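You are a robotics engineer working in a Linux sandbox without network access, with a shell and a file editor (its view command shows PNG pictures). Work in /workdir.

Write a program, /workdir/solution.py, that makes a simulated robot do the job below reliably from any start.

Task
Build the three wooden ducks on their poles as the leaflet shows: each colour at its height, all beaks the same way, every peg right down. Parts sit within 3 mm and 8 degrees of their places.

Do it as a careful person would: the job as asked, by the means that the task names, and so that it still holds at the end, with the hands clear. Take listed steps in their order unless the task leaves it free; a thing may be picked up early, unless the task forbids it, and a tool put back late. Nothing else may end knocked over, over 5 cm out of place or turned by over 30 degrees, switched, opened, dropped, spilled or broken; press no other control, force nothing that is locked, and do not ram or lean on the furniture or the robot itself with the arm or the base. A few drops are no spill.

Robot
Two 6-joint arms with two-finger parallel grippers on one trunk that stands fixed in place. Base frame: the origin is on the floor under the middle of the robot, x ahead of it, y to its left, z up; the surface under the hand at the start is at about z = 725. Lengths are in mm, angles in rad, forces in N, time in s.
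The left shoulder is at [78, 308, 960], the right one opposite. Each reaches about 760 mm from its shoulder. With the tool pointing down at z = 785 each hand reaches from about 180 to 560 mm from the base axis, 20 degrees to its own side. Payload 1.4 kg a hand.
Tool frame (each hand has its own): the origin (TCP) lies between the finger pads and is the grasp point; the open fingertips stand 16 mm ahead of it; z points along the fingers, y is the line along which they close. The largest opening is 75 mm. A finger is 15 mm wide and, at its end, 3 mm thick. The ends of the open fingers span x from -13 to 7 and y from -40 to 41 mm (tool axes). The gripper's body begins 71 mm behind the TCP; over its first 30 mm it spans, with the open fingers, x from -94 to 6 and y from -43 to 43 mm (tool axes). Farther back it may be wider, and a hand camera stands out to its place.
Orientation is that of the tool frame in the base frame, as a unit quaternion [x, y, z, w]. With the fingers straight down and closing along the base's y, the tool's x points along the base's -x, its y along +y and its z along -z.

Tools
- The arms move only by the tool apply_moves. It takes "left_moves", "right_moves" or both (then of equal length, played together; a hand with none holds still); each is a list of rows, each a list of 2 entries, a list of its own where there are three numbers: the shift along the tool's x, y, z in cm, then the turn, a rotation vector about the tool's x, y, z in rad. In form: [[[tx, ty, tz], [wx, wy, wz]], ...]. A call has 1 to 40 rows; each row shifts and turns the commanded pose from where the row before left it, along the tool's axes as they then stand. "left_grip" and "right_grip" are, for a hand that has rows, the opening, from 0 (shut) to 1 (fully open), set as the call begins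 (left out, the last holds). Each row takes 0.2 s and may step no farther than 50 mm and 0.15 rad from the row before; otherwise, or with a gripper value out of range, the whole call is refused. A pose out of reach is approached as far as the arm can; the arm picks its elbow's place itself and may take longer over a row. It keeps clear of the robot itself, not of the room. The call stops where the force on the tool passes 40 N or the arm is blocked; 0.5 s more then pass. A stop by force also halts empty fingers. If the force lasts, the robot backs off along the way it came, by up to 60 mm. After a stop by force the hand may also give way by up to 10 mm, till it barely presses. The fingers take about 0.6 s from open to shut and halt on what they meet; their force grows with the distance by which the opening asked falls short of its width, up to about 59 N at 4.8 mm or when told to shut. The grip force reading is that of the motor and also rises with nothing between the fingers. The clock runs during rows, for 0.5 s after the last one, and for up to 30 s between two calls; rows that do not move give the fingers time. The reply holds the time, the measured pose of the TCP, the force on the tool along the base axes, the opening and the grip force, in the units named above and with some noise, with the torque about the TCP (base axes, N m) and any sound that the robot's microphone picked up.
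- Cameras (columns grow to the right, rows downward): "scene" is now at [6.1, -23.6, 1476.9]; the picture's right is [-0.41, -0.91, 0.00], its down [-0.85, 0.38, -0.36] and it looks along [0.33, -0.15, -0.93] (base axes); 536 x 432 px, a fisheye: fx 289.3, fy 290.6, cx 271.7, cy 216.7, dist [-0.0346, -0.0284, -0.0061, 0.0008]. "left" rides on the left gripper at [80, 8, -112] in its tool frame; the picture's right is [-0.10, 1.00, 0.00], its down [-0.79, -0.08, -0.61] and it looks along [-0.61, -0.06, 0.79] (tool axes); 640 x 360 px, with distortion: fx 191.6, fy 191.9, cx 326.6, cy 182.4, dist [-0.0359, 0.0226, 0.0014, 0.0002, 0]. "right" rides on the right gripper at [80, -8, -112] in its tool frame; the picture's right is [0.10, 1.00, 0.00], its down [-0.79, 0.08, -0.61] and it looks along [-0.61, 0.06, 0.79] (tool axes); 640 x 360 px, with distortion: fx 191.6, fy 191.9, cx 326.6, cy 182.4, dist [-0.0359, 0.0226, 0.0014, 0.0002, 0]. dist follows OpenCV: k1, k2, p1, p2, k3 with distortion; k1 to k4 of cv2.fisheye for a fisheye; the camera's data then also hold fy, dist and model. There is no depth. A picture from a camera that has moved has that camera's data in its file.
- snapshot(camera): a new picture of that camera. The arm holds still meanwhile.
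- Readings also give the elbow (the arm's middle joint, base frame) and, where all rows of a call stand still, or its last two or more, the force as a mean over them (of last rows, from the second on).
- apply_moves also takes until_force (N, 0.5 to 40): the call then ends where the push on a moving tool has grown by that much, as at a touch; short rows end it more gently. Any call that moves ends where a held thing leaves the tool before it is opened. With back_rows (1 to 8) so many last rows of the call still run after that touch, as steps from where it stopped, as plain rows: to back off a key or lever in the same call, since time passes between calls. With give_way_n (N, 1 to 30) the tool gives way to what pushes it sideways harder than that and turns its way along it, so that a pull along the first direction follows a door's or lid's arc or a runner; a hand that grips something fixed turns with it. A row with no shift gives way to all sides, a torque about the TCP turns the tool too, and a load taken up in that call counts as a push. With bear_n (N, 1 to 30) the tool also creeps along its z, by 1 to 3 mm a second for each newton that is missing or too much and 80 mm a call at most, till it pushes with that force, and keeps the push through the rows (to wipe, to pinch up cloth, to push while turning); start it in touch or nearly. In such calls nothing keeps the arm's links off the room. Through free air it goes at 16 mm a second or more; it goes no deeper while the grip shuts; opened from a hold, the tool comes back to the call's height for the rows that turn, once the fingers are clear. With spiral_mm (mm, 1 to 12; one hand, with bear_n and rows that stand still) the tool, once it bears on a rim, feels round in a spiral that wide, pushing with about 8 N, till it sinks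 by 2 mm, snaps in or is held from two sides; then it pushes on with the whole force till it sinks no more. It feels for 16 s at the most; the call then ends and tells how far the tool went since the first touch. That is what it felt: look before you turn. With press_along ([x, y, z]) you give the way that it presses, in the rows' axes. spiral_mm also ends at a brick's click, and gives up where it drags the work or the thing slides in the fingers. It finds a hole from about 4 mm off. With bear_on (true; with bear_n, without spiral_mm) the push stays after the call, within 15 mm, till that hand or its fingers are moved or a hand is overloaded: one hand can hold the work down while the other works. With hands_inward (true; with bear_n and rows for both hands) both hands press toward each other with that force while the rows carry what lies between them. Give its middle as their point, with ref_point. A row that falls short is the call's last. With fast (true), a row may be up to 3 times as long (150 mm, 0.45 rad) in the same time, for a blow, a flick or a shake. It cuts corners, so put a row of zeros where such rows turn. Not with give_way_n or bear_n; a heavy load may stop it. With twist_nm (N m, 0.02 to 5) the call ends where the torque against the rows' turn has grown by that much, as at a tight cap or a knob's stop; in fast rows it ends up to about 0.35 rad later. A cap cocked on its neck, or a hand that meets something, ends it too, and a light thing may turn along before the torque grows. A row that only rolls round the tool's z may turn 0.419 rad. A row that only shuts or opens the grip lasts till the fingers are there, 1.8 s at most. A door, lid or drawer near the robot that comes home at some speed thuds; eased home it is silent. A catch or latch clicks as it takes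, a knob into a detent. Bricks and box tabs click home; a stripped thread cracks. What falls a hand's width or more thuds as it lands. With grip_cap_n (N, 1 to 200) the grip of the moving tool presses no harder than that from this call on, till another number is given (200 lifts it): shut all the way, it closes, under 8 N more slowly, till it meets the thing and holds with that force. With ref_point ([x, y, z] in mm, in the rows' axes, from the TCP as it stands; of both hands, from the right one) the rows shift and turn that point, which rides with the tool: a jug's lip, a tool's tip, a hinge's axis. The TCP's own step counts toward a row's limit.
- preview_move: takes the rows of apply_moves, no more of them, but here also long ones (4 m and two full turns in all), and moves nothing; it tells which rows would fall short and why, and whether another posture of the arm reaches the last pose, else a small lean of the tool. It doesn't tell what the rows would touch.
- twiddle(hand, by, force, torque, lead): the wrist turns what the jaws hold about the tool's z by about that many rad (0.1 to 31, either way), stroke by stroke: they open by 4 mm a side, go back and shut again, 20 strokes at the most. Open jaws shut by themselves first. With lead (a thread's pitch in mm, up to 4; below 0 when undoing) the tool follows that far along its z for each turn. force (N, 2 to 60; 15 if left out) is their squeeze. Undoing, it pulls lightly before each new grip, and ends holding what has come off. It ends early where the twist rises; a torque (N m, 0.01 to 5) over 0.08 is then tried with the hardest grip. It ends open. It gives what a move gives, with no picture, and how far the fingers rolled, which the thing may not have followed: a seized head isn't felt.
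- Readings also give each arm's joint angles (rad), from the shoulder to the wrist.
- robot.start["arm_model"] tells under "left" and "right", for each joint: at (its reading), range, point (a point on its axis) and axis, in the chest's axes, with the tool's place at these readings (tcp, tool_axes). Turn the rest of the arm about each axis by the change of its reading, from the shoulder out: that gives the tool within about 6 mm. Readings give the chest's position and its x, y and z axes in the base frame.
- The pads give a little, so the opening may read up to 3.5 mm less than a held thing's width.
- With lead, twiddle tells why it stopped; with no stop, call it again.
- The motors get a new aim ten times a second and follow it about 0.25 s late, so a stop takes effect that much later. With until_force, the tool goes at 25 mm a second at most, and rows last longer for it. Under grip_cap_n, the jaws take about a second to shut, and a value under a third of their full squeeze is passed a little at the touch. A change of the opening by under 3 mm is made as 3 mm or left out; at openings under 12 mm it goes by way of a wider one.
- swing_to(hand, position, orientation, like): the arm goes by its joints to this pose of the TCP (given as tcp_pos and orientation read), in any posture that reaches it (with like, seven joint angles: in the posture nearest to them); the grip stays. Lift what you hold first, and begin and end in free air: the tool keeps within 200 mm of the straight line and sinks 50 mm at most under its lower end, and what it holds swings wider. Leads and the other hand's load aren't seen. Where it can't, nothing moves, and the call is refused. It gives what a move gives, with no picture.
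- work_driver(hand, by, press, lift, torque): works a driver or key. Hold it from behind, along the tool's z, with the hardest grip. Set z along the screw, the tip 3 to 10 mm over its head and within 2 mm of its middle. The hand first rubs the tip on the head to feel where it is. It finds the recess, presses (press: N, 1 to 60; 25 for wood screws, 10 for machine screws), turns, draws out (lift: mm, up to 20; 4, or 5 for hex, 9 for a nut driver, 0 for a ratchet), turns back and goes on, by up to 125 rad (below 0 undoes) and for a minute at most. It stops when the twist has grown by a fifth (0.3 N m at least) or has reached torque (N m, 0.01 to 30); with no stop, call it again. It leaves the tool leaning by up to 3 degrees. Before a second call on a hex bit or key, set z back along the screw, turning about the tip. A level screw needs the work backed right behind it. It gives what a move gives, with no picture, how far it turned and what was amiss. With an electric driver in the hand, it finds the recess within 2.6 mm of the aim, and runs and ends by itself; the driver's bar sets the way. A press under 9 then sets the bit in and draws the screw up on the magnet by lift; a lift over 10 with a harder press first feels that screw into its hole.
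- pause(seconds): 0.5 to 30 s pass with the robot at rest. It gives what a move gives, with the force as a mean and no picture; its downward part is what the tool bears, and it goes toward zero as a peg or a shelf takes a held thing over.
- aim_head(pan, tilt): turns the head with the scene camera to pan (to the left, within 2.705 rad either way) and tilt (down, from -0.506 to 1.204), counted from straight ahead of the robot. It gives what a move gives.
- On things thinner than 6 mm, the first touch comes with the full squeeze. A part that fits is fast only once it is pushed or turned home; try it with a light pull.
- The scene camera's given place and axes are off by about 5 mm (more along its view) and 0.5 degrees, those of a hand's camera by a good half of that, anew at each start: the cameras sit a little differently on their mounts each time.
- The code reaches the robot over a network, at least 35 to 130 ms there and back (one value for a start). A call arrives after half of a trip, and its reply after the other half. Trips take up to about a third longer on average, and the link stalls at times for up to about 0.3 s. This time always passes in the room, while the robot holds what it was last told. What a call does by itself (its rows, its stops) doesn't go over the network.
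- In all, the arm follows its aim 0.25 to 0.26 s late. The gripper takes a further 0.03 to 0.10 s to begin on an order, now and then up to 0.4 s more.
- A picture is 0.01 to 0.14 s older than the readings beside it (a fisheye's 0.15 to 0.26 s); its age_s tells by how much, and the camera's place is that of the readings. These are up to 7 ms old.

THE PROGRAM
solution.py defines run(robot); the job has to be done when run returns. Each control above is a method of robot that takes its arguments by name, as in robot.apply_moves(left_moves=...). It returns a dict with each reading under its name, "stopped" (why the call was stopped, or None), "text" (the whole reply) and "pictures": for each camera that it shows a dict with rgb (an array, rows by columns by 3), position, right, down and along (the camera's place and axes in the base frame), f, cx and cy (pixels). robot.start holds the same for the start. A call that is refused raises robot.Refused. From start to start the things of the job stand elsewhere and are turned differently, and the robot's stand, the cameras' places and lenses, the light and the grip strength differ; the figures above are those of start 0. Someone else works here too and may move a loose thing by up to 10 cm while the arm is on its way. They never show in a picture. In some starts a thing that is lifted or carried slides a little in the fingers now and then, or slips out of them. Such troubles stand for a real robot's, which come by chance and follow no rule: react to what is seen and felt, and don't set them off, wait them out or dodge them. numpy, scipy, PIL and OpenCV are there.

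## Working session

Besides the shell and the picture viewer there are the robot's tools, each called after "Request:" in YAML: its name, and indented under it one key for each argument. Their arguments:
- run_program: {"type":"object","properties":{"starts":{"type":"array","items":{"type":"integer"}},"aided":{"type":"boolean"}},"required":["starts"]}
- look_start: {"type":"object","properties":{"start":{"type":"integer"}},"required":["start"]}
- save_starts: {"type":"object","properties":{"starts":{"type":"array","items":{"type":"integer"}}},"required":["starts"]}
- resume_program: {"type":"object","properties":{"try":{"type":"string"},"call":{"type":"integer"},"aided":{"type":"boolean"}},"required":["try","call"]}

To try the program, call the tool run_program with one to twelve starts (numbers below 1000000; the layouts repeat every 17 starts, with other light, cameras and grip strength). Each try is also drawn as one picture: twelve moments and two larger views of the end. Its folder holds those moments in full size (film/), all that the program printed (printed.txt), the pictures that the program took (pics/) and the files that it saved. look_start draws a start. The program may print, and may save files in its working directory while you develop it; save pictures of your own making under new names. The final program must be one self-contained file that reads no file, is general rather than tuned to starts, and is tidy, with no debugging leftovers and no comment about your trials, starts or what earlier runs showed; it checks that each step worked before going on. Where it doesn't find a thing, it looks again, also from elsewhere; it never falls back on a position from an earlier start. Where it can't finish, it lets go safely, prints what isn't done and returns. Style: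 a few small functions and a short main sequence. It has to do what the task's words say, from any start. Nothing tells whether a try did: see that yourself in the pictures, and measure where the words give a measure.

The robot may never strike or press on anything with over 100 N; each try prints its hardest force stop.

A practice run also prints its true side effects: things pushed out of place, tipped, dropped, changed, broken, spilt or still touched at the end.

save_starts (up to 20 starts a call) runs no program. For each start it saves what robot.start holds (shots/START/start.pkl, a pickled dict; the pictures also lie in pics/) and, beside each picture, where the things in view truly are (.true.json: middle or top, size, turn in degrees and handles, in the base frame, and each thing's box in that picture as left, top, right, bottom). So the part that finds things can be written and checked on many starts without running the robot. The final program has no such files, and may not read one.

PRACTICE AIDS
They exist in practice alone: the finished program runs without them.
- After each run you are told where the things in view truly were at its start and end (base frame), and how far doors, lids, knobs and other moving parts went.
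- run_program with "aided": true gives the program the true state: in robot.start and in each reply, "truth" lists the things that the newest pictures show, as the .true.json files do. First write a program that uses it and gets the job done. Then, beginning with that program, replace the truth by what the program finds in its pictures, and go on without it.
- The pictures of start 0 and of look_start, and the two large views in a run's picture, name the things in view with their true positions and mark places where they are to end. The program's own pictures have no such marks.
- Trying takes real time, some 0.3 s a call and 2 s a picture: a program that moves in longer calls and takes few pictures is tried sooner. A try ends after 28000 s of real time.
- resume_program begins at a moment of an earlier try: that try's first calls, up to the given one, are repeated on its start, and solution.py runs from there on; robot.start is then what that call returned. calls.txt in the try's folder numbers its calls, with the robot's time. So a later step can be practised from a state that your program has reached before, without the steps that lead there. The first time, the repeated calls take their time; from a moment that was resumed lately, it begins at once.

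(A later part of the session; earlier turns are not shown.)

View /workdir/v/a.png

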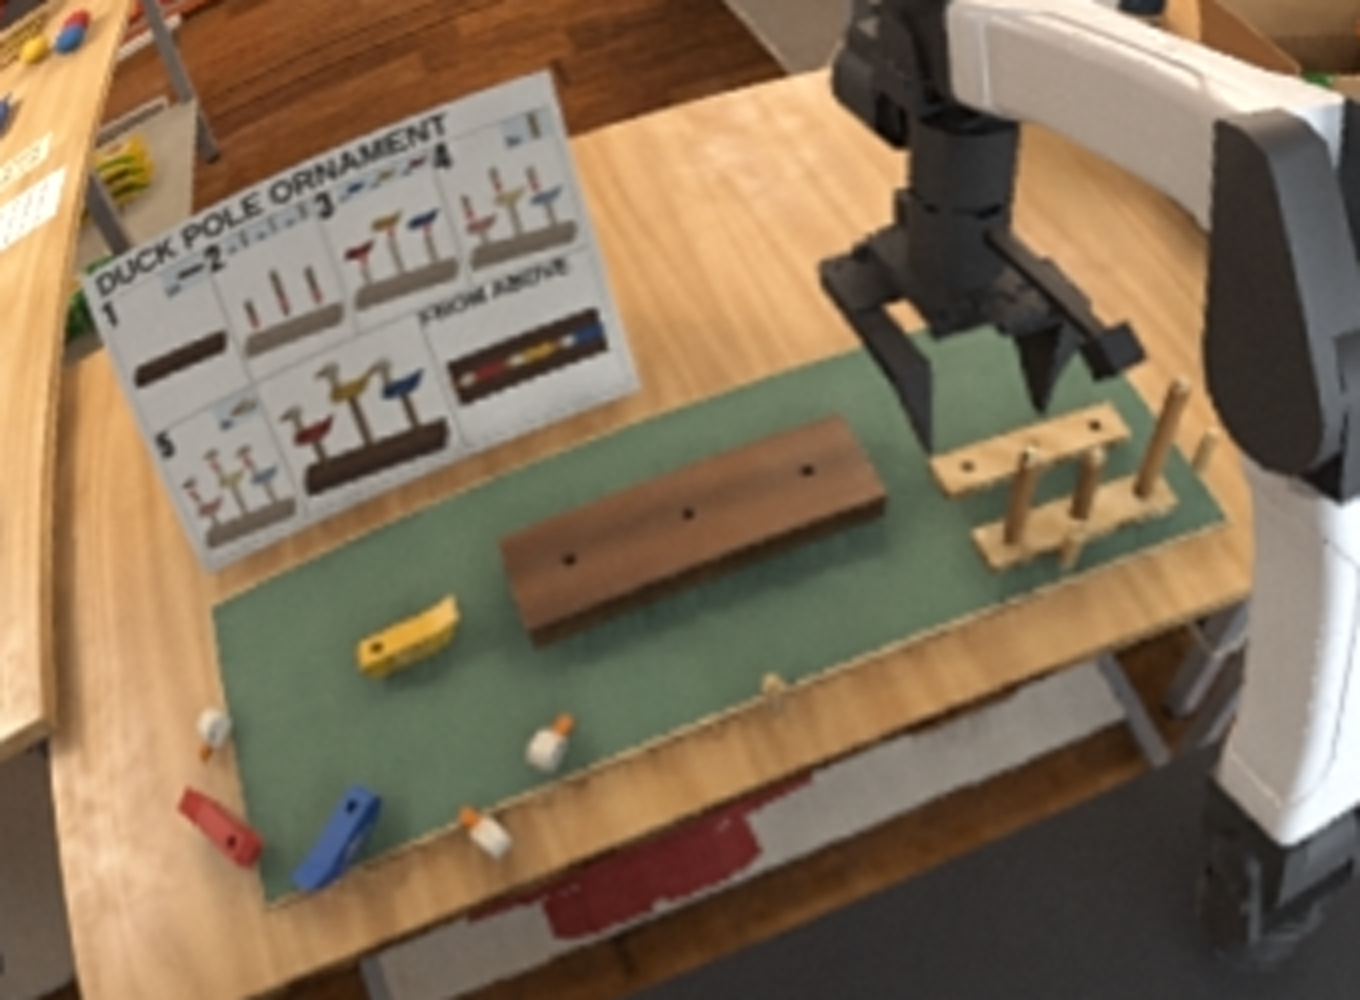

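View /workdir/v/b.png

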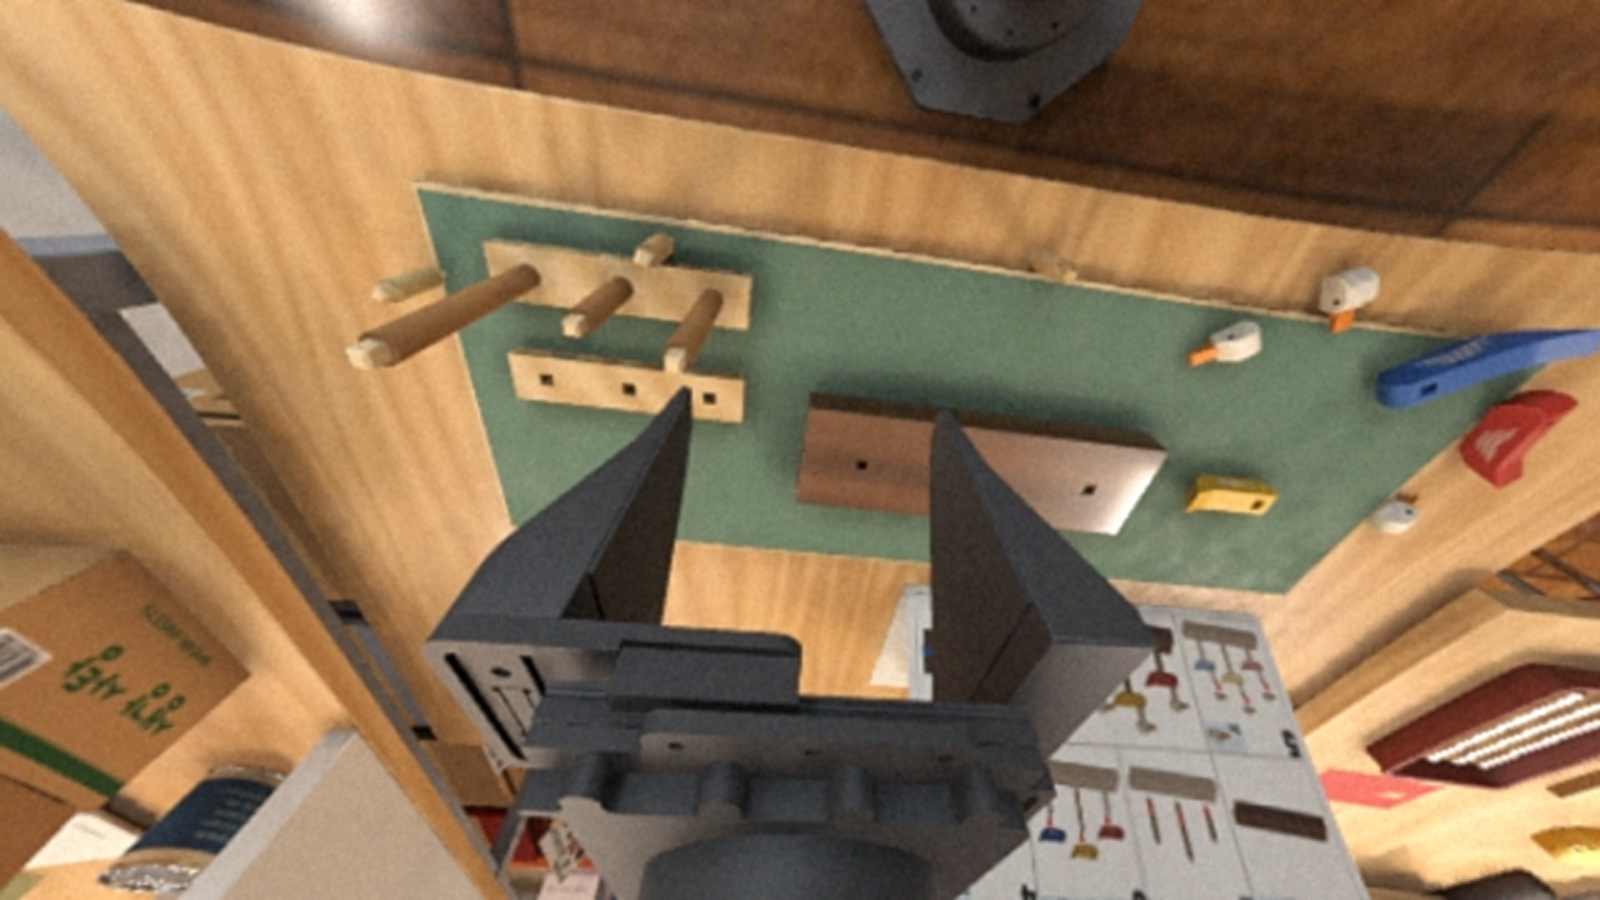

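```bash
cd /workdir; cat > mont.py <<'E'
import pickle,cv2,numpy as np
ims=[]
for s in range(17):
    d=pickle.load(open(f'shots/{s}/start.pkl','rb'))
    im=d['pictures']['scene']['rgb'][...,::-1]
    c=cv2.resize(im[0:270,40:440],None,fx=2,fy=2,interpolation=cv2.INTER_CUBIC)
    cv2.putText(c,str(s),(10,30),0,1,(0,255,255),2)
    ims.append(c)
    print(s,d['head pan, tilt'],d['left_tcp_pos'],d['right_tcp_pos'],d['chest position'],d['pictures']['scene']['position'],d['pictures']['scene']['f'],d['pictures']['left']['f'],d['pictures']['right']['f'])
ims.append(ims[0]*0)
for k in range(3):
    g=ims[6*k:6*k+6]
    cv2.imwrite(f'v/m{k}.png',np.vstack([np.hstack(g[i:i+2]) for i in (0,2,4)]))
E
python3 mont.py
```

```text
0 [-0.424, 1.201] [288.0, 427.9, 982.5] [372.2, -270.3, 959.8] [0.2, -0.1, 960.1] [   6.1  -23.6 1476.9] 289.3 191.6 191.6
1 [-0.164, 1.201] [310.7, 121.7, 960.6] [304.6, -134.3, 1003.1] [0.1, 0.0, 959.9] [  10.4   -9.4 1476.9] 289.3 191.6 191.6
2 [-0.361, 1.121] [311.5, 115.5, 960.6] [266.4, -458.2, 994.3] [0.0, -0.0, 959.9] [  13.1  -22.4 1481.7] 289.3 191.6 191.6
3 [0.134, 0.918] [302.3, 396.4, 959.6] [298.6, -257.1, 982.4] [-0.1, -0.2, 960.2] [  30.    10.3 1495.9] 289.3 191.6 191.6
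4 [0.115, 1.201] [294.3, 408.5, 957.8] [306.1, -249.1, 1010.4] [0.0, 0.0, 960.2] [  10.8    6.5 1476.8] 289.3 191.6 191.6
5 [-0.225, 1.201] [303.8, 135.8, 960.3] [304.3, -134.0, 960.0] [-0.1, 0.1, 960.0] [   9.7  -12.8 1476.8] 289.3 191.6 191.6
6 [0.019, 0.717] [294.8, 160.0, 1001.1] [325.0, -82.1, 959.9] [0.0, 0.1, 959.9] [  40.9    1.6 1512.2] 289.3 191.6 191.6
7 [0.178, 1.031] [296.5, 408.7, 958.2] [341.0, -296.0, 959.8] [0.1, -0.0, 960.1] [  22.4   12.3 1487.6] 289.3 191.6 191.6
8 [-0.339, 0.897] [317.4, 112.9, 959.9] [277.9, -185.6, 1009.2] [-0.0, 0.0, 959.9] [  27.5  -26.  1497.5] 289.3 191.6 191.6
9 [0.29, 1.115] [289.4, 422.8, 979.0] [330.4, -213.9, 987.1] [0.1, 0.2, 960.2] [  15.    18.2 1482. ] 289.3 191.6 191.6
10 [-0.41, 1.201] [285.2, 430.1, 980.1] [236.3, -493.4, 1011.0] [0.1, 0.0, 959.9] [   6.5  -22.7 1476.8] 289.3 191.6 191.6
11 [0.459, 1.201] [278.6, 437.3, 1000.5] [244.3, -488.7, 958.5] [0.1, -0.1, 960.0] [   5.2   25.3 1476.9] 289.3 191.6 191.6
12 [0.192, 1.201] [271.6, -13.6, 962.3] [185.5, -529.2, 959.0] [0.0, 0.0, 959.9] [  10.1   11.  1476.9] 289.3 191.6 191.6
13 [-0.164, 1.201] [298.2, 148.6, 1023.8] [267.2, -453.5, 997.8] [0.2, 0.1, 960.1] [  10.4   -9.3 1476.9] 289.3 191.6 191.6
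14 [0.403, 0.833] [331.8, 216.1, 988.8] [275.8, -445.3, 1019.0] [0.0, 0.1, 959.7] [  29.    31.9 1502.6] 289.3 191.6 191.6
15 [-0.141, 1.201] [310.5, 119.6, 1003.3] [296.2, -153.0, 983.0] [0.0, -0.0, 960.1] [  10.6   -8.1 1476.9] 289.3 191.6 191.6
16 [0.049, 0.709] [268.1, 43.6, 961.2] [227.5, -498.7, 987.9] [-0.1, 0.1, 959.9] [  41.2    4.3 1513.2] 289.3 191.6 191.6
```

View /workdir/v/m0.png

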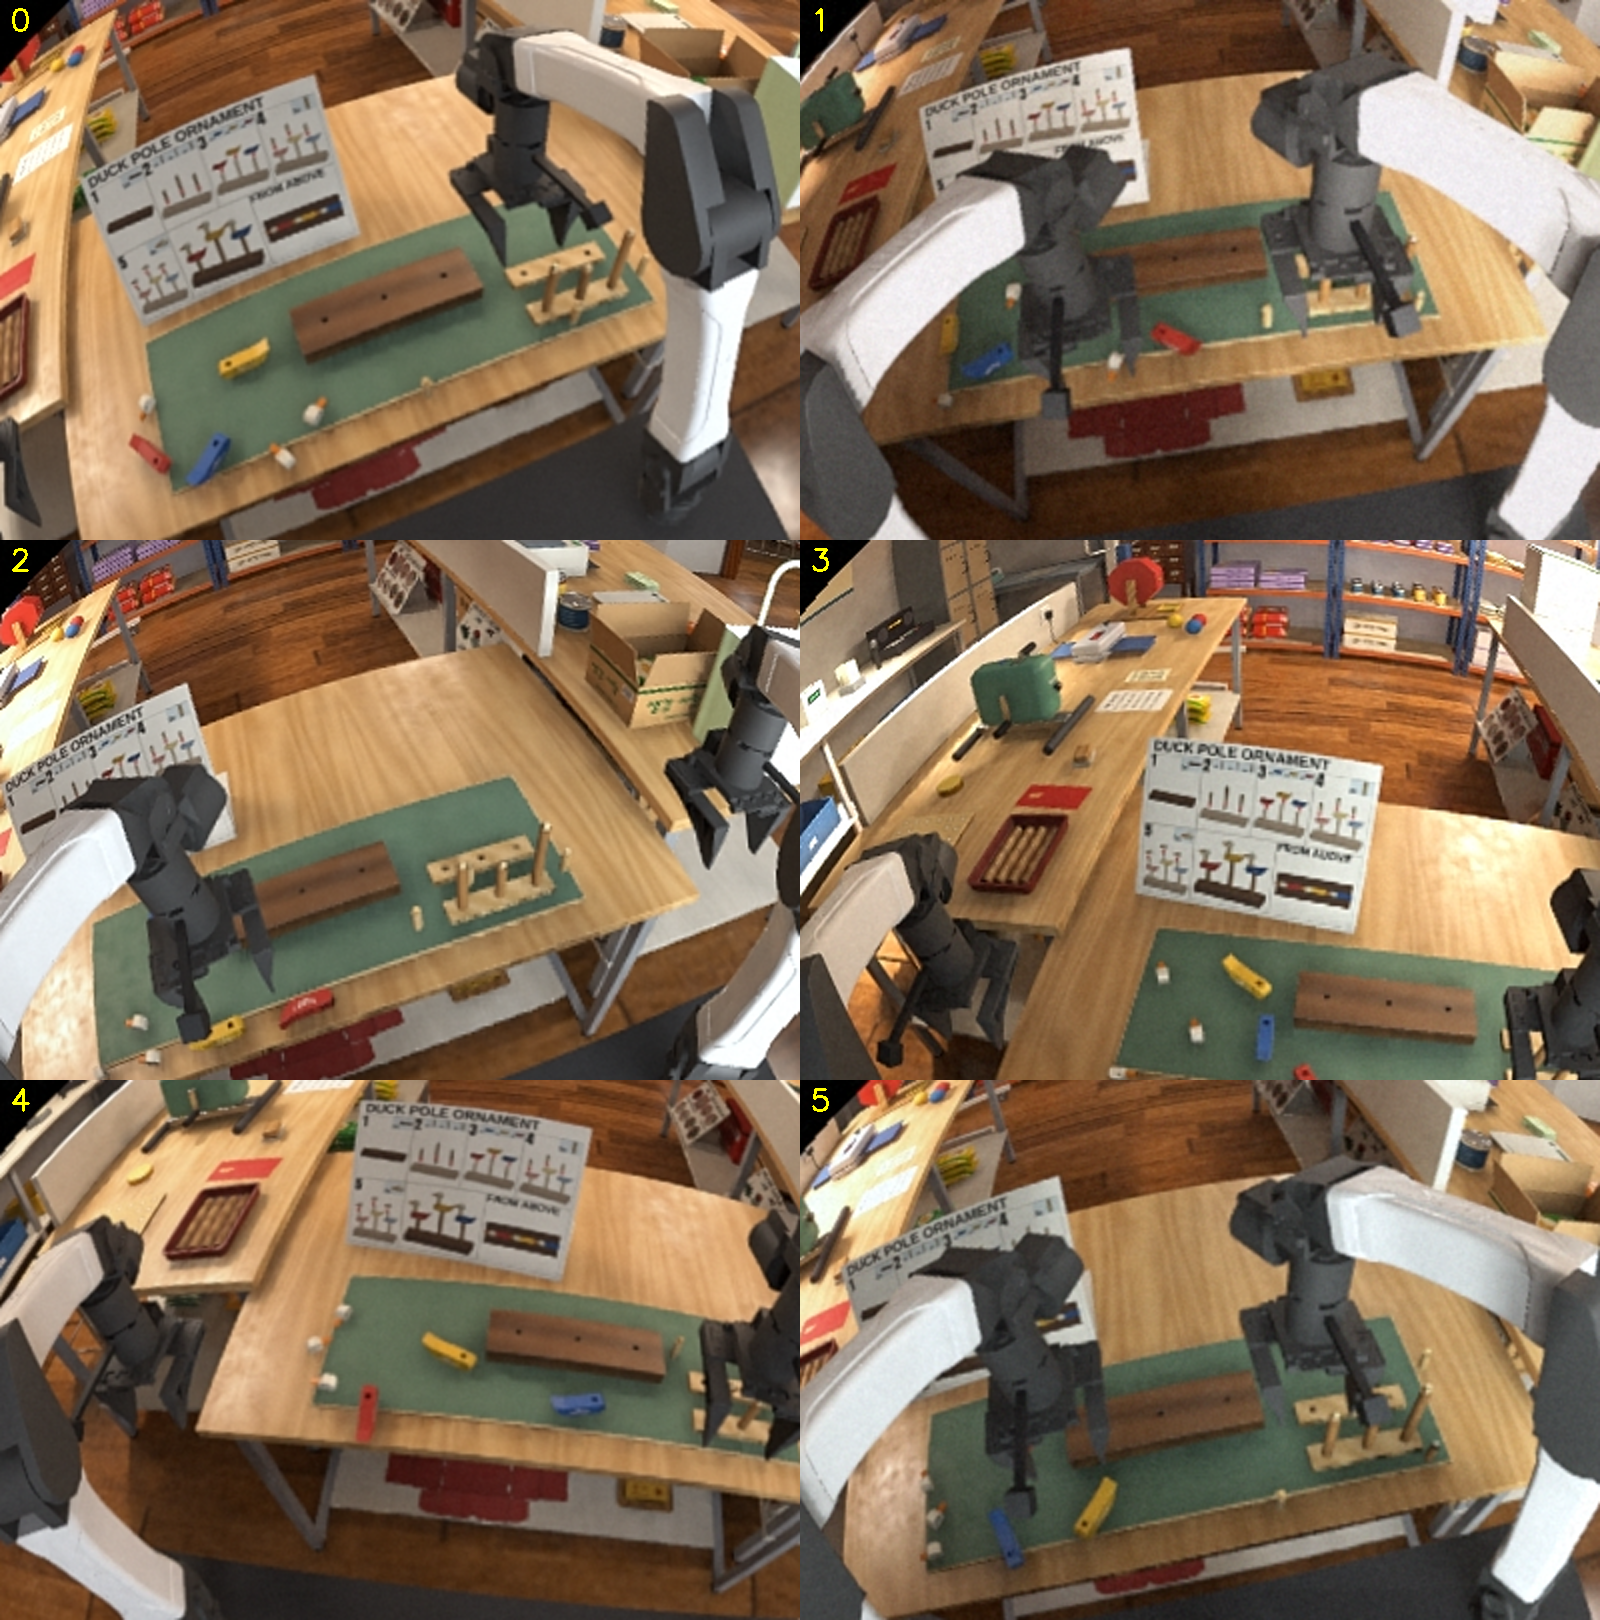

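View /workdir/v/m1.png

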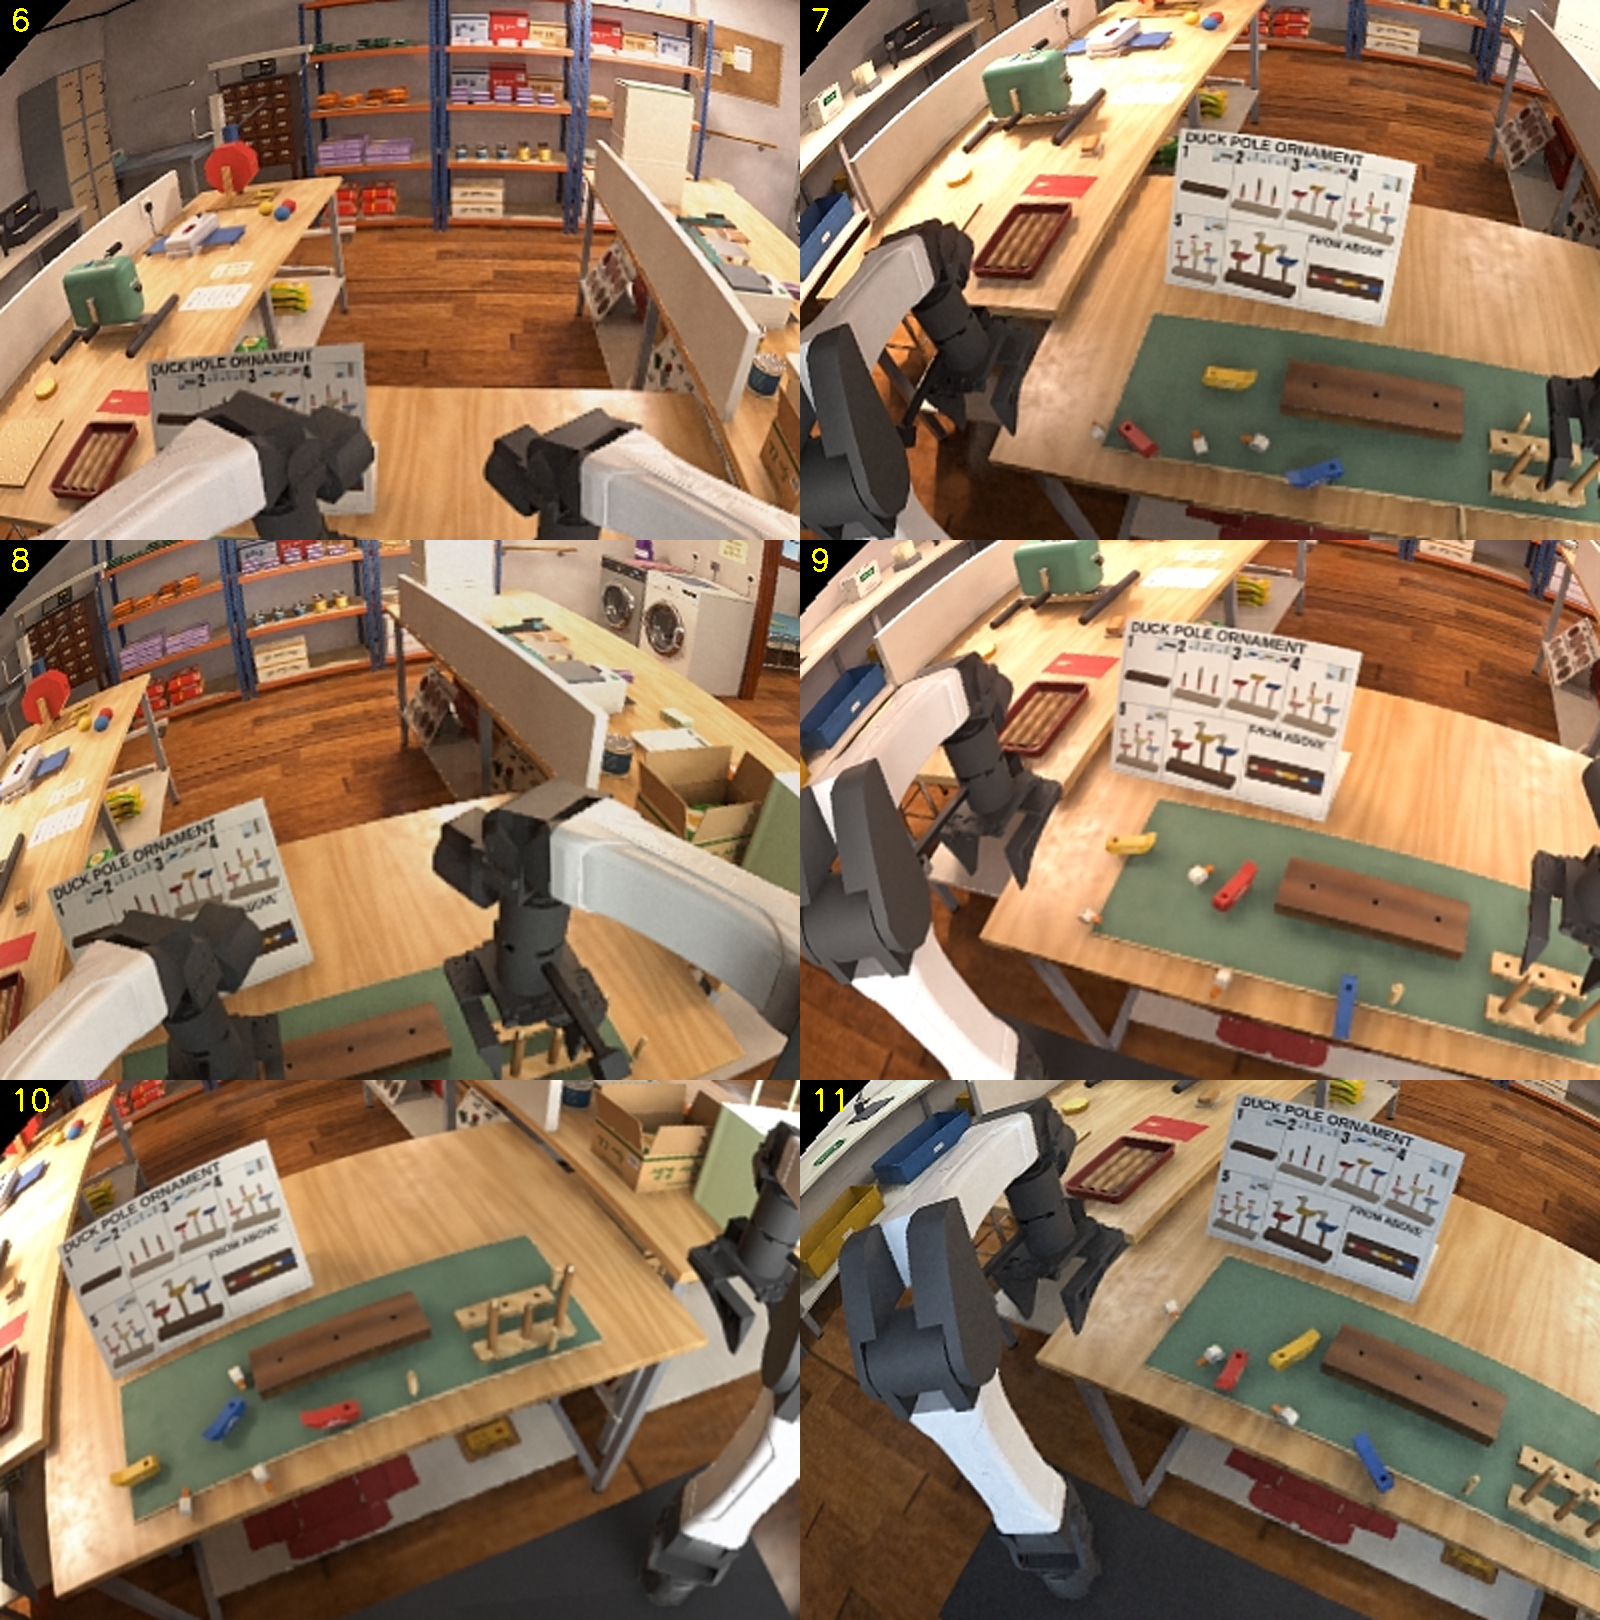

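View /workdir/v/m2.png

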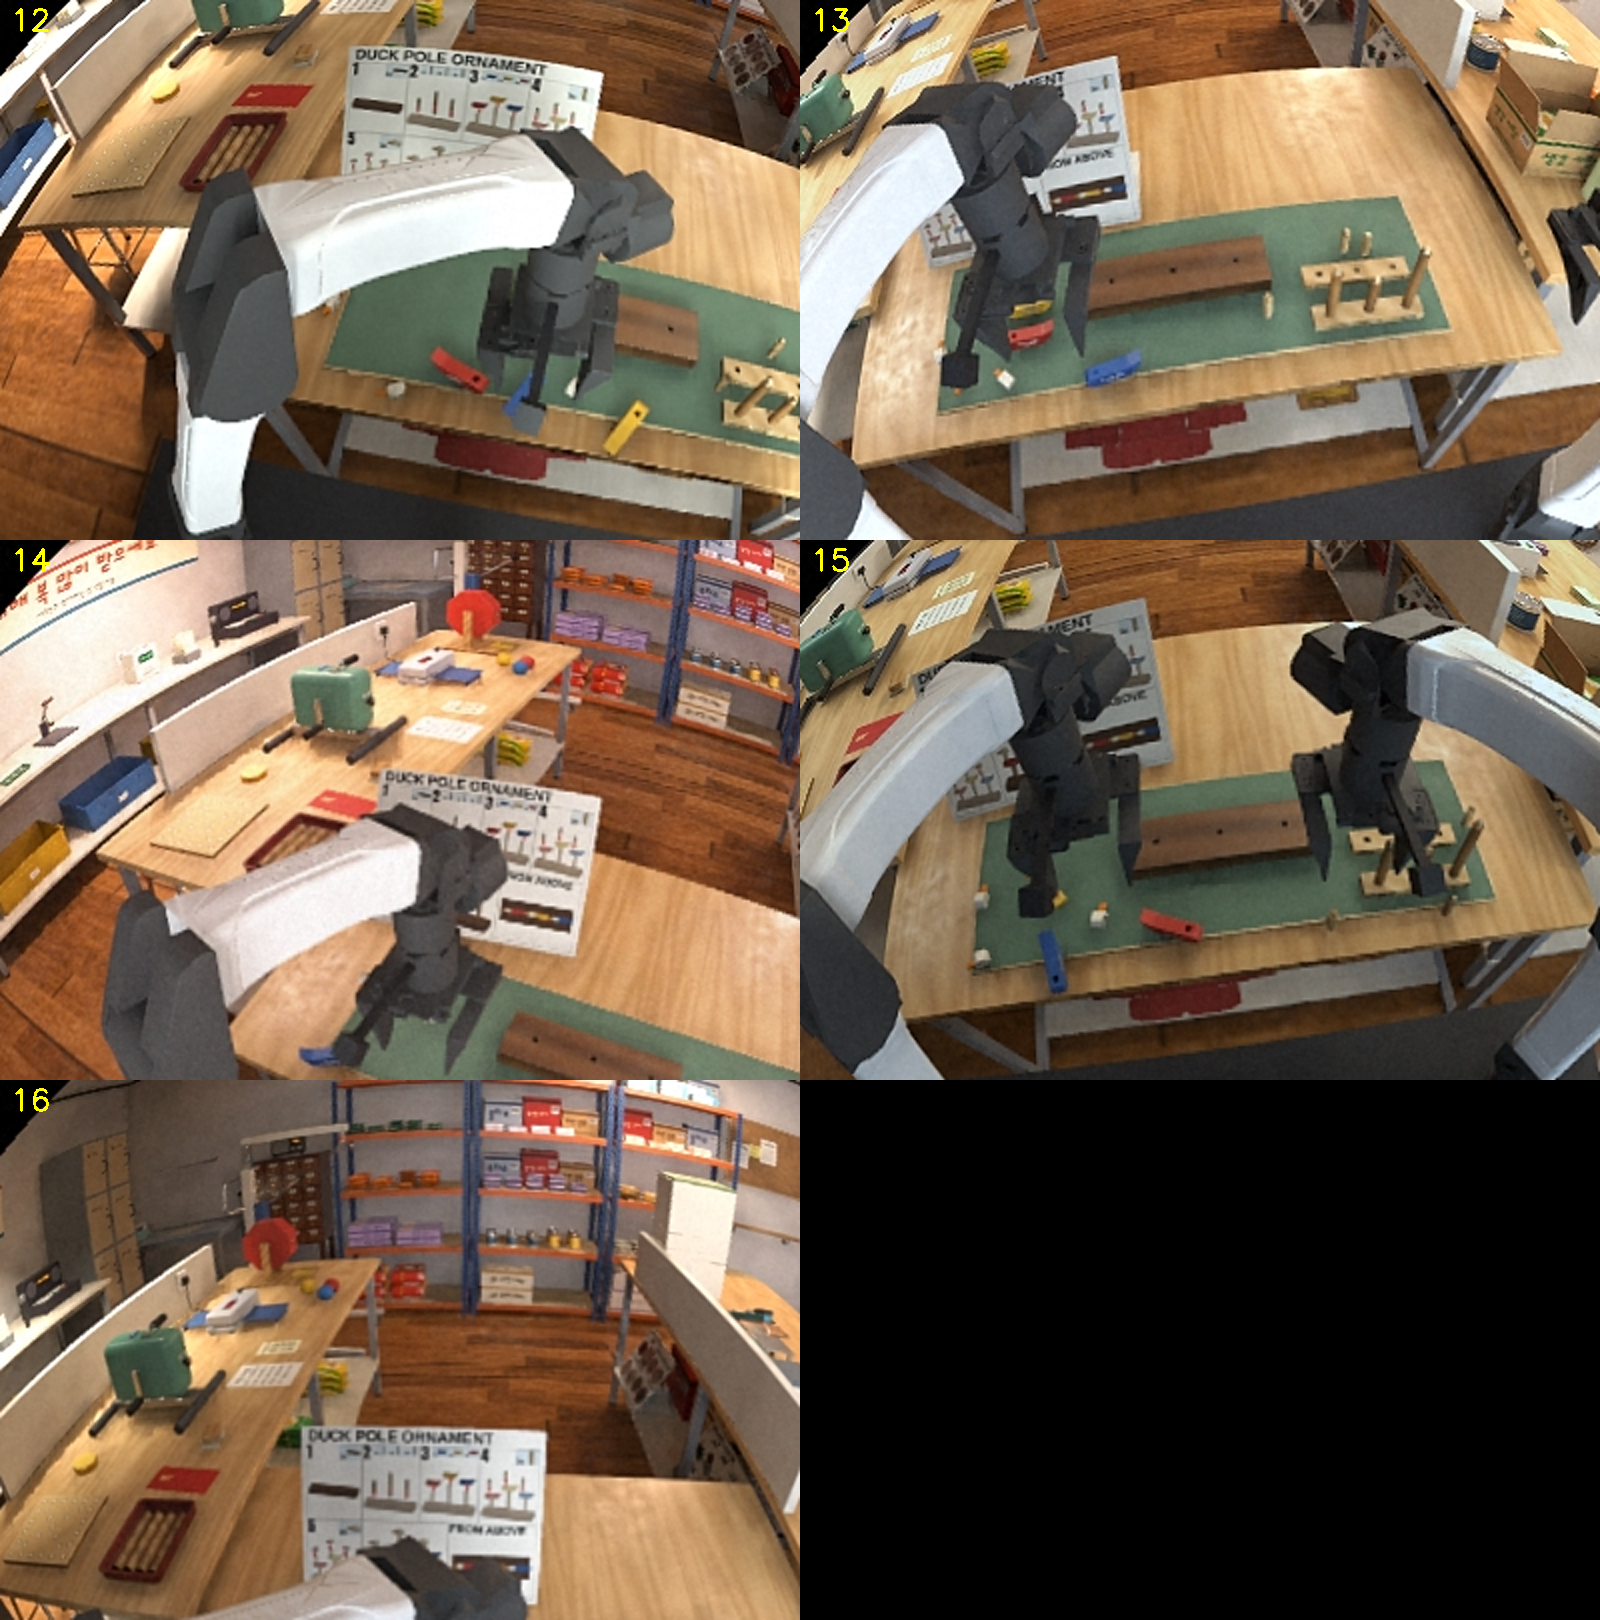

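```bash
cd /workdir; cat > kin0.py <<'E'
import pickle,numpy as np
from scipy.spatial.transform import Rotation as Ro
np.set_printoptions(precision=3,suppress=True,linewidth=150)
def fk(m,q):
    R=np.eye(3);t=np.zeros(3);pts=[];ax=[]
    for i in range(7):
        a=np.array(m['axis'][i]);p=np.array(m['point'][i])
        pts.append(R@p+t);ax.append(R@a)
        if i==2: continue
        a=a/np.linalg.norm(a)
        r=Ro.from_rotvec(a*(q[i]-m['at'][i])).as_matrix()
        t=t+R@(p-r@p);R=R@r
    return R@np.array(m['tcp'])+t,R@np.array(m['tool_axes']).T,np.array(pts),np.array(ax)
for s in (0,1,5):
    d=pickle.load(open(f'shots/{s}/start.pkl','rb'))
    for h in('left','right'):
        m=d['arm_model'][h]
        p,R,pts,ax=fk(m,[0,0,0,np.pi/2,np.pi/2,np.pi/2,0])
        print(s,h,p,R.ravel());
        if s==0: print(np.hstack([pts,ax]))
E
python3 kin0.py
cat > solution.py <<'E'
import os,sys,time
def run(robot):
    print(os.getcwd(), os.listdir('.'), sys.version, os.cpu_count())
    print(os.path.exists('/workdir/kin0.py'))
    print([a for a in dir(robot) if not a.startswith('_')])
    t=time.time()
    r=robot.aim_head(pan=0,tilt=1.1); print(r['text'],r.keys(),r['pictures'].keys(),time.time()-t)
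    r=robot.apply_moves(left_moves=[[[0,0,1],[0,0,0]]]*3); print(r['text'],r['pictures'].keys(),time.time()-t)
    r=robot.snapshot(camera='left'); print(r['text'],r['pictures'].keys(),time.time()-t)
    r=robot.preview_move(left_moves=[[[-30,0,1],[0,0,0]]]); print(r,time.time()-t)
    r=robot.snapshot(camera='scene'); print(r.get('truth'),time.time()-t)
E
```

```text
0 left [281.022 299.981  83.733] [-1.  0.  0.  0.  1. -0. -0. -0. -1.]
[[ 60.    300.    -40.9     0.      0.     -1.   ]
 [ 80.045 299.96    0.      0.      1.      0.   ]
 [ 80.045 299.96    0.      0.      0.      0.   ]
 [ 79.986 300.027 263.955   0.      1.      0.   ]
 [325.024 299.934 324.03    0.      1.      0.   ]
 [364.497 300.029 249.974   1.     -0.      0.   ]
 [324.975 299.939 214.726  -0.      0.      1.   ]]
0 right [ 281.01  -299.951   83.767] [-1.  0.  0. -0.  1. -0. -0. -0. -1.]
[[  60.    -300.     -40.9      0.       0.       1.   ]
 [  79.964 -299.991   -0.      -0.       1.       0.   ]
 [  79.964 -299.991   -0.       0.       0.       0.   ]
 [  79.997 -299.967  264.04    -0.       1.      -0.   ]
 [ 324.97  -299.946  324.006   -0.       1.      -0.   ]
 [ 364.474 -300.034  250.029   -1.      -0.      -0.   ]
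 [ 325.028 -300.031  214.702    0.      -0.      -1.   ]]
1 left [281.038 300.059  83.747] [-1.  0.  0.  0.  1. -0. -0. -0. -1.]
1 right [ 280.996 -300.012   83.721] [-1. -0. -0. -0.  1. -0.  0. -0. -1.]
5 left [280.996 300.026  83.672] [-1.  0. -0. -0.  1.  0.  0. -0. -1.]
5 right [ 281.077 -299.973   83.665] [-1. -0.  0. -0.  1. -0.  0. -0. -1.]
```

Request:
run_program:
  starts: [0]
  aided: true

```text
start 0: the program ran to its end; ended at 3 s after 5 calls; force stops 0; side effects: none; picture: runs/003_start0/film.png
truly, at the start (base frame, mm): short pole middle [400.0, -395.0, 783.0], turned -90.0 degrees; red duck body middle [428.0, 309.0, 746.0], turned 32.0 degrees; duck neck middle [346.0, -117.0, 753.0], turned 81.0 degrees; duck head middle [514.0, 310.0, 738.0], turned -55.0 degrees; long pole middle [400.0, -455.0, 813.0], turned -90.0 degrees; yellow duck body middle [510.0, 119.0, 750.0], turned -90.0 degrees; duck neck middle [370.0, -368.0, 762.0], turned -23.0 degrees; duck head middle [385.0, 39.0, 743.0], turned 131.0 degrees; middle pole middle [400.0, -335.0, 798.0], turned -90.0 degrees; blue duck body middle [375.0, 214.0, 750.0], turned 130.0 degrees; duck neck middle [410.0, -521.0, 762.0], turned -131.0 degrees; duck head middle [344.0, 109.0, 739.0], turned -152.0 degrees; duck kit board middle [500.0, -115.0, 736.0], turned -90.0 degrees; walnut stand middle [510.0, -115.0, 749.0], turned -90.0 degrees
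truly, at the end (base frame, mm): short pole middle [400.0, -395.0, 783.0], turned -90.0 degrees; red duck body middle [428.0, 309.0, 746.0], turned 32.0 degrees; duck neck middle [346.0, -117.0, 753.0], turned 81.0 degrees; duck head middle [514.0, 310.0, 738.0], turned -55.0 degrees; long pole middle [400.0, -455.0, 813.0], turned -90.0 degrees; yellow duck body middle [510.0, 119.0, 750.0], turned -90.0 degrees; duck neck middle [370.0, -368.0, 762.0], turned -23.0 degrees; duck head middle [385.0, 39.0, 743.0], turned 131.0 degrees; middle pole middle [400.0, -335.0, 798.0], turned -90.0 degrees; blue duck body middle [375.0, 214.0, 750.0], turned 130.0 degrees; duck neck middle [410.0, -521.0, 762.0], turned -131.0 degrees; duck head middle [344.0, 109.0, 739.0], turned -152.0 degrees; duck kit board middle [500.0, -115.0, 736.0], turned -90.0 degrees; walnut stand middle [510.0, -115.0, 749.0], turned -90.0 degrees
top_z': [734.0, 790.0]}, {'name': 'duck head', 'centre': [344.0, 109.0, 739.0], 'size': [43.0, 18.0, 19.0], 'yaw': -152.0, 'tilt': 12, 'foot_top_z': [725.0, 753.0]}, {'name': 'duck kit board', 'centre': [500.0, -115.0, 736.0], 'size': [820.0, 290.0, 23.0], 'yaw': -90.0, 'tilt': 0, 'foot_top_z': [725.0, 748.0]}, {'name': 'walnut stand', 'centre': [510.0, -115.0, 749.0], 'size': [290.0, 90.0, 30.0], 'yaw': -90.0, 'tilt': 0, 'foot_top_z': [734.0, 764.0]}], 'pictures': {}} 1.3295493125915527
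[{'name': 'short pole', 'centre': [400.0, -395.0, 783.0], 'size': [16.0, 16.0, 94.0], 'yaw': -90.0, 'tilt': 0, 'foot_top_z': [736.0, 830.0]}, {'name': 'red duck body', 'centre': [428.0, 309.0, 746.0], 'size': [88.0, 22.0, 33.0], 'yaw': 32.0, 'tilt': 20, 'foot_top_z': [719.0, 773.0]}, {'name': 'duck neck', 'centre': [346.0, -117.0, 753.0], 'size': [14.0, 14.0, 56.0], 'yaw': 81.0, 'tilt': 0, 'foot_top_z': [725.0, 781.0]}, {'name': 'duck head', 'centre': [514.0, 310.0, 738.0], 'size': [43.0, 18.0, 19.0], 'yaw': -55.0, 'tilt': 23, 'foot_top_z': [720.0, 756.0]}, {'name': 'long pole', 'centre': [400.0, -455.0, 813.0], 'size': [16.0, 16.0, 154.0], 'yaw': -90.0, 'tilt': 0, 'foot_top_z': [736.0, 890.0]}, {'name': 'yellow duck body', 'centre': [510.0, 119.0, 750.0], 'size': [88.0, 22.0, 33.0], 'yaw': -90.0, 'tilt': 0, 'foot_top_z': [734.0, 767.0]}, {'name': 'duck neck', 'centre': [370.0, -368.0, 762.0], 'size': [14.0, 14.0, 56.0], 'yaw': -23.0, 'tilt': 0, 'foot_top_z': [734.0, 790.0]}, {'name': 'duck head', 'centre': [385.0, 39.0, 743.0], 'size': [43.0, 18.0, 19.0], 'yaw': 131.0, 'tilt': 0, 'foot_top_z': [734.0, 753.0]}, {'name': 'middle pole', 'centre': [400.0, -335.0, 798.0], 'size': [16.0, 16.0, 124.0], 'yaw': -90.0, 'tilt': 0, 'foot_top_z': [736.0, 860.0]}, {'name': 'blue duck body', 'centre': [375.0, 214.0, 750.0], 'size': [88.0, 22.0, 33.0], 'yaw': 130.0, 'tilt': 0, 'foot_top_z': [734.0, 767.0]}, {'name': 'duck neck', 'centre': [410.0, -521.0, 762.0], 'size': [14.0, 14.0, 56.0], 'yaw': -131.0, 'tilt': 0, 'foot_top_z': [734.0, 790.0]}, {'name': 'duck head', 'centre': [344.0, 109.0, 739.0], 'size': [43.0, 18.0, 19.0], 'yaw': -152.0, 'tilt': 12, 'foot_top_z': [725.0, 753.0]}, {'name': 'duck kit board', 'centre': [500.0, -115.0, 736.0], 'size': [820.0, 290.0, 23.0], 'yaw': -90.0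, 'tilt': 0, 'foot_top_z': [725.0, 748.0]}, {'name': 'walnut stand', 'centre': [510.0, -115.0, 749.0], 'size': [290.0, 90.0, 30.0], 'yaw': -90.0, 'tilt': 0, 'foot_top_z': [734.0, 764.0]}] 2.007779359817505
```

```bash
cd /workdir; ls -R runs/003_start0 | head -40; cut -c1-300 runs/003_start0/printed.txt | grep -v "^\[{" | head -70; cat runs/003_start0/calls.txt
```

```text
runs/003_start0:
calls.txt
film
film.png
pics
printed.txt
solution.py

runs/003_start0/film:
00_0s.png
01_0s.png
02_0s.png
03_3s.png
04_3s.png
05_3s.png
06_3s.png
07_3s.png
08_3s.png
09_3s.png
10_3s.png
11_3s.png

runs/003_start0/pics:
000_left.json
000_left.png
000_right.json
000_right.png
000_scene.json
000_scene.png
003_left.json
003_left.png
005_scene.json
005_scene.png
/workdir/runs/003_start0 ['.link', 'solution.py', 'printed.txt', 'pics'] 3.13.15 (main, Aug  5 2026, 12:25:43) [GCC 15.3.0] 2
True
['Refused', 'start']
time_s: 1.4
left_tcp_pos: [288.0, 428.0, 982.5]
left_orientation: [-0.003, 1.0, 0.008, 0.0]
left_ft_force: [0.0, 0.1, -0.6]
left_ft_torque: [-0.05, 0.0, 0.01]
left_width: 75.1
left_grasp_force: 0.2
left_joint angles: [-0.435, 0.101, 0.0, 1.709, 1.325, 1.585, -0.429]
left_elbow: [102.0, 320.0, 1223.2]
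right_tcp_pos: [372.3, -270.4, 959.8]
right_orientation: [0.0, 1.0, 0.005, 0.003]
right_ft_force: [0.5, 0.3, -0.3]
right_ft_torque: [-0.01, -0.02, -0.02]
right_width: 75.1
right_grasp_force: 0.1
right_joint angles: [0.079, 0.323, 0.0, 1.529, 1.285, 1.562, 0.079]
right_elbow: [162.9, -291.9, 1210.0]
chest position: [0.2, -0.1, 960.1]
chest axes: [[1.0, 0.0, 0.0], [0.0, 1.0, 0.0], [0.0, 0.0, 1.0]]
head pan, tilt: [0.0, 1.101] dict_keys(['stopped', 'text', 'time_s', 'left_tcp_pos', 'left_orientation', 'left_ft_force', 'left_ft_torque', 'left_width', 'left_grasp_force', 'left_joint angles', 'left_elbow', 'right_tcp_pos', 'right_orientation', 'right_ft_force', 'right_ft_torque', 'right_width', '
time_s: 2.6
left_tcp_pos: [288.6, 428.4, 956.4]
left_orientation: [-0.003, 1.0, 0.009, 0.004]
left_ft_force: [0.9, 0.9, 2.4]
left_ft_torque: [-0.02, 0.05, 0.0]
left_width: 75.1
left_grasp_force: 0.0
left_joint angles: [-0.433, 0.101, 0.0, 1.812, 1.213, 1.585, -0.429]
left_elbow: [102.0, 320.0, 1223.2]
right_tcp_pos: [372.3, -270.5, 959.8]
right_orientation: [0.0, 1.0, 0.005, 0.003]
right_ft_force: [0.7, 0.1, 0.0]
right_ft_torque: [-0.04, 0.02, 0.02]
right_width: 75.1
right_grasp_force: 0.0
right_joint angles: [0.079, 0.323, 0.0, 1.529, 1.285, 1.562, 0.079]
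right_elbow: [162.9, -291.9, 1210.0]
left joints allow a turn about the tool's z of: [1.571, -2.618]
chest position: [0.2, -0.1, 960.1]
chest axes: [[1.0, 0.0, 0.0], [0.0, 1.0, 0.0], [0.0, 0.0, 1.0]]
head pan, tilt: [0.002, 1.101] dict_keys([]) 0.6846466064453125
taken dict_keys(['left']) 1.223508358001709
{'stopped': None, 'text': 'left hand would fall short: row 1 (row 1: joint 4 at its end (1 is at the shoulder); short by 127.0 mm and 0.0 rad; no clear posture reaches the last pose from here; it does with the tool turned by [0.367, -0.367, 0.0] rad about the base axes)', 'left hand would fall short
1 1.4 s aim_head
2 2.6 s apply_moves
3 2.7 s snapshot
4 2.8 s preview_move
5 2.8 s snapshot
```

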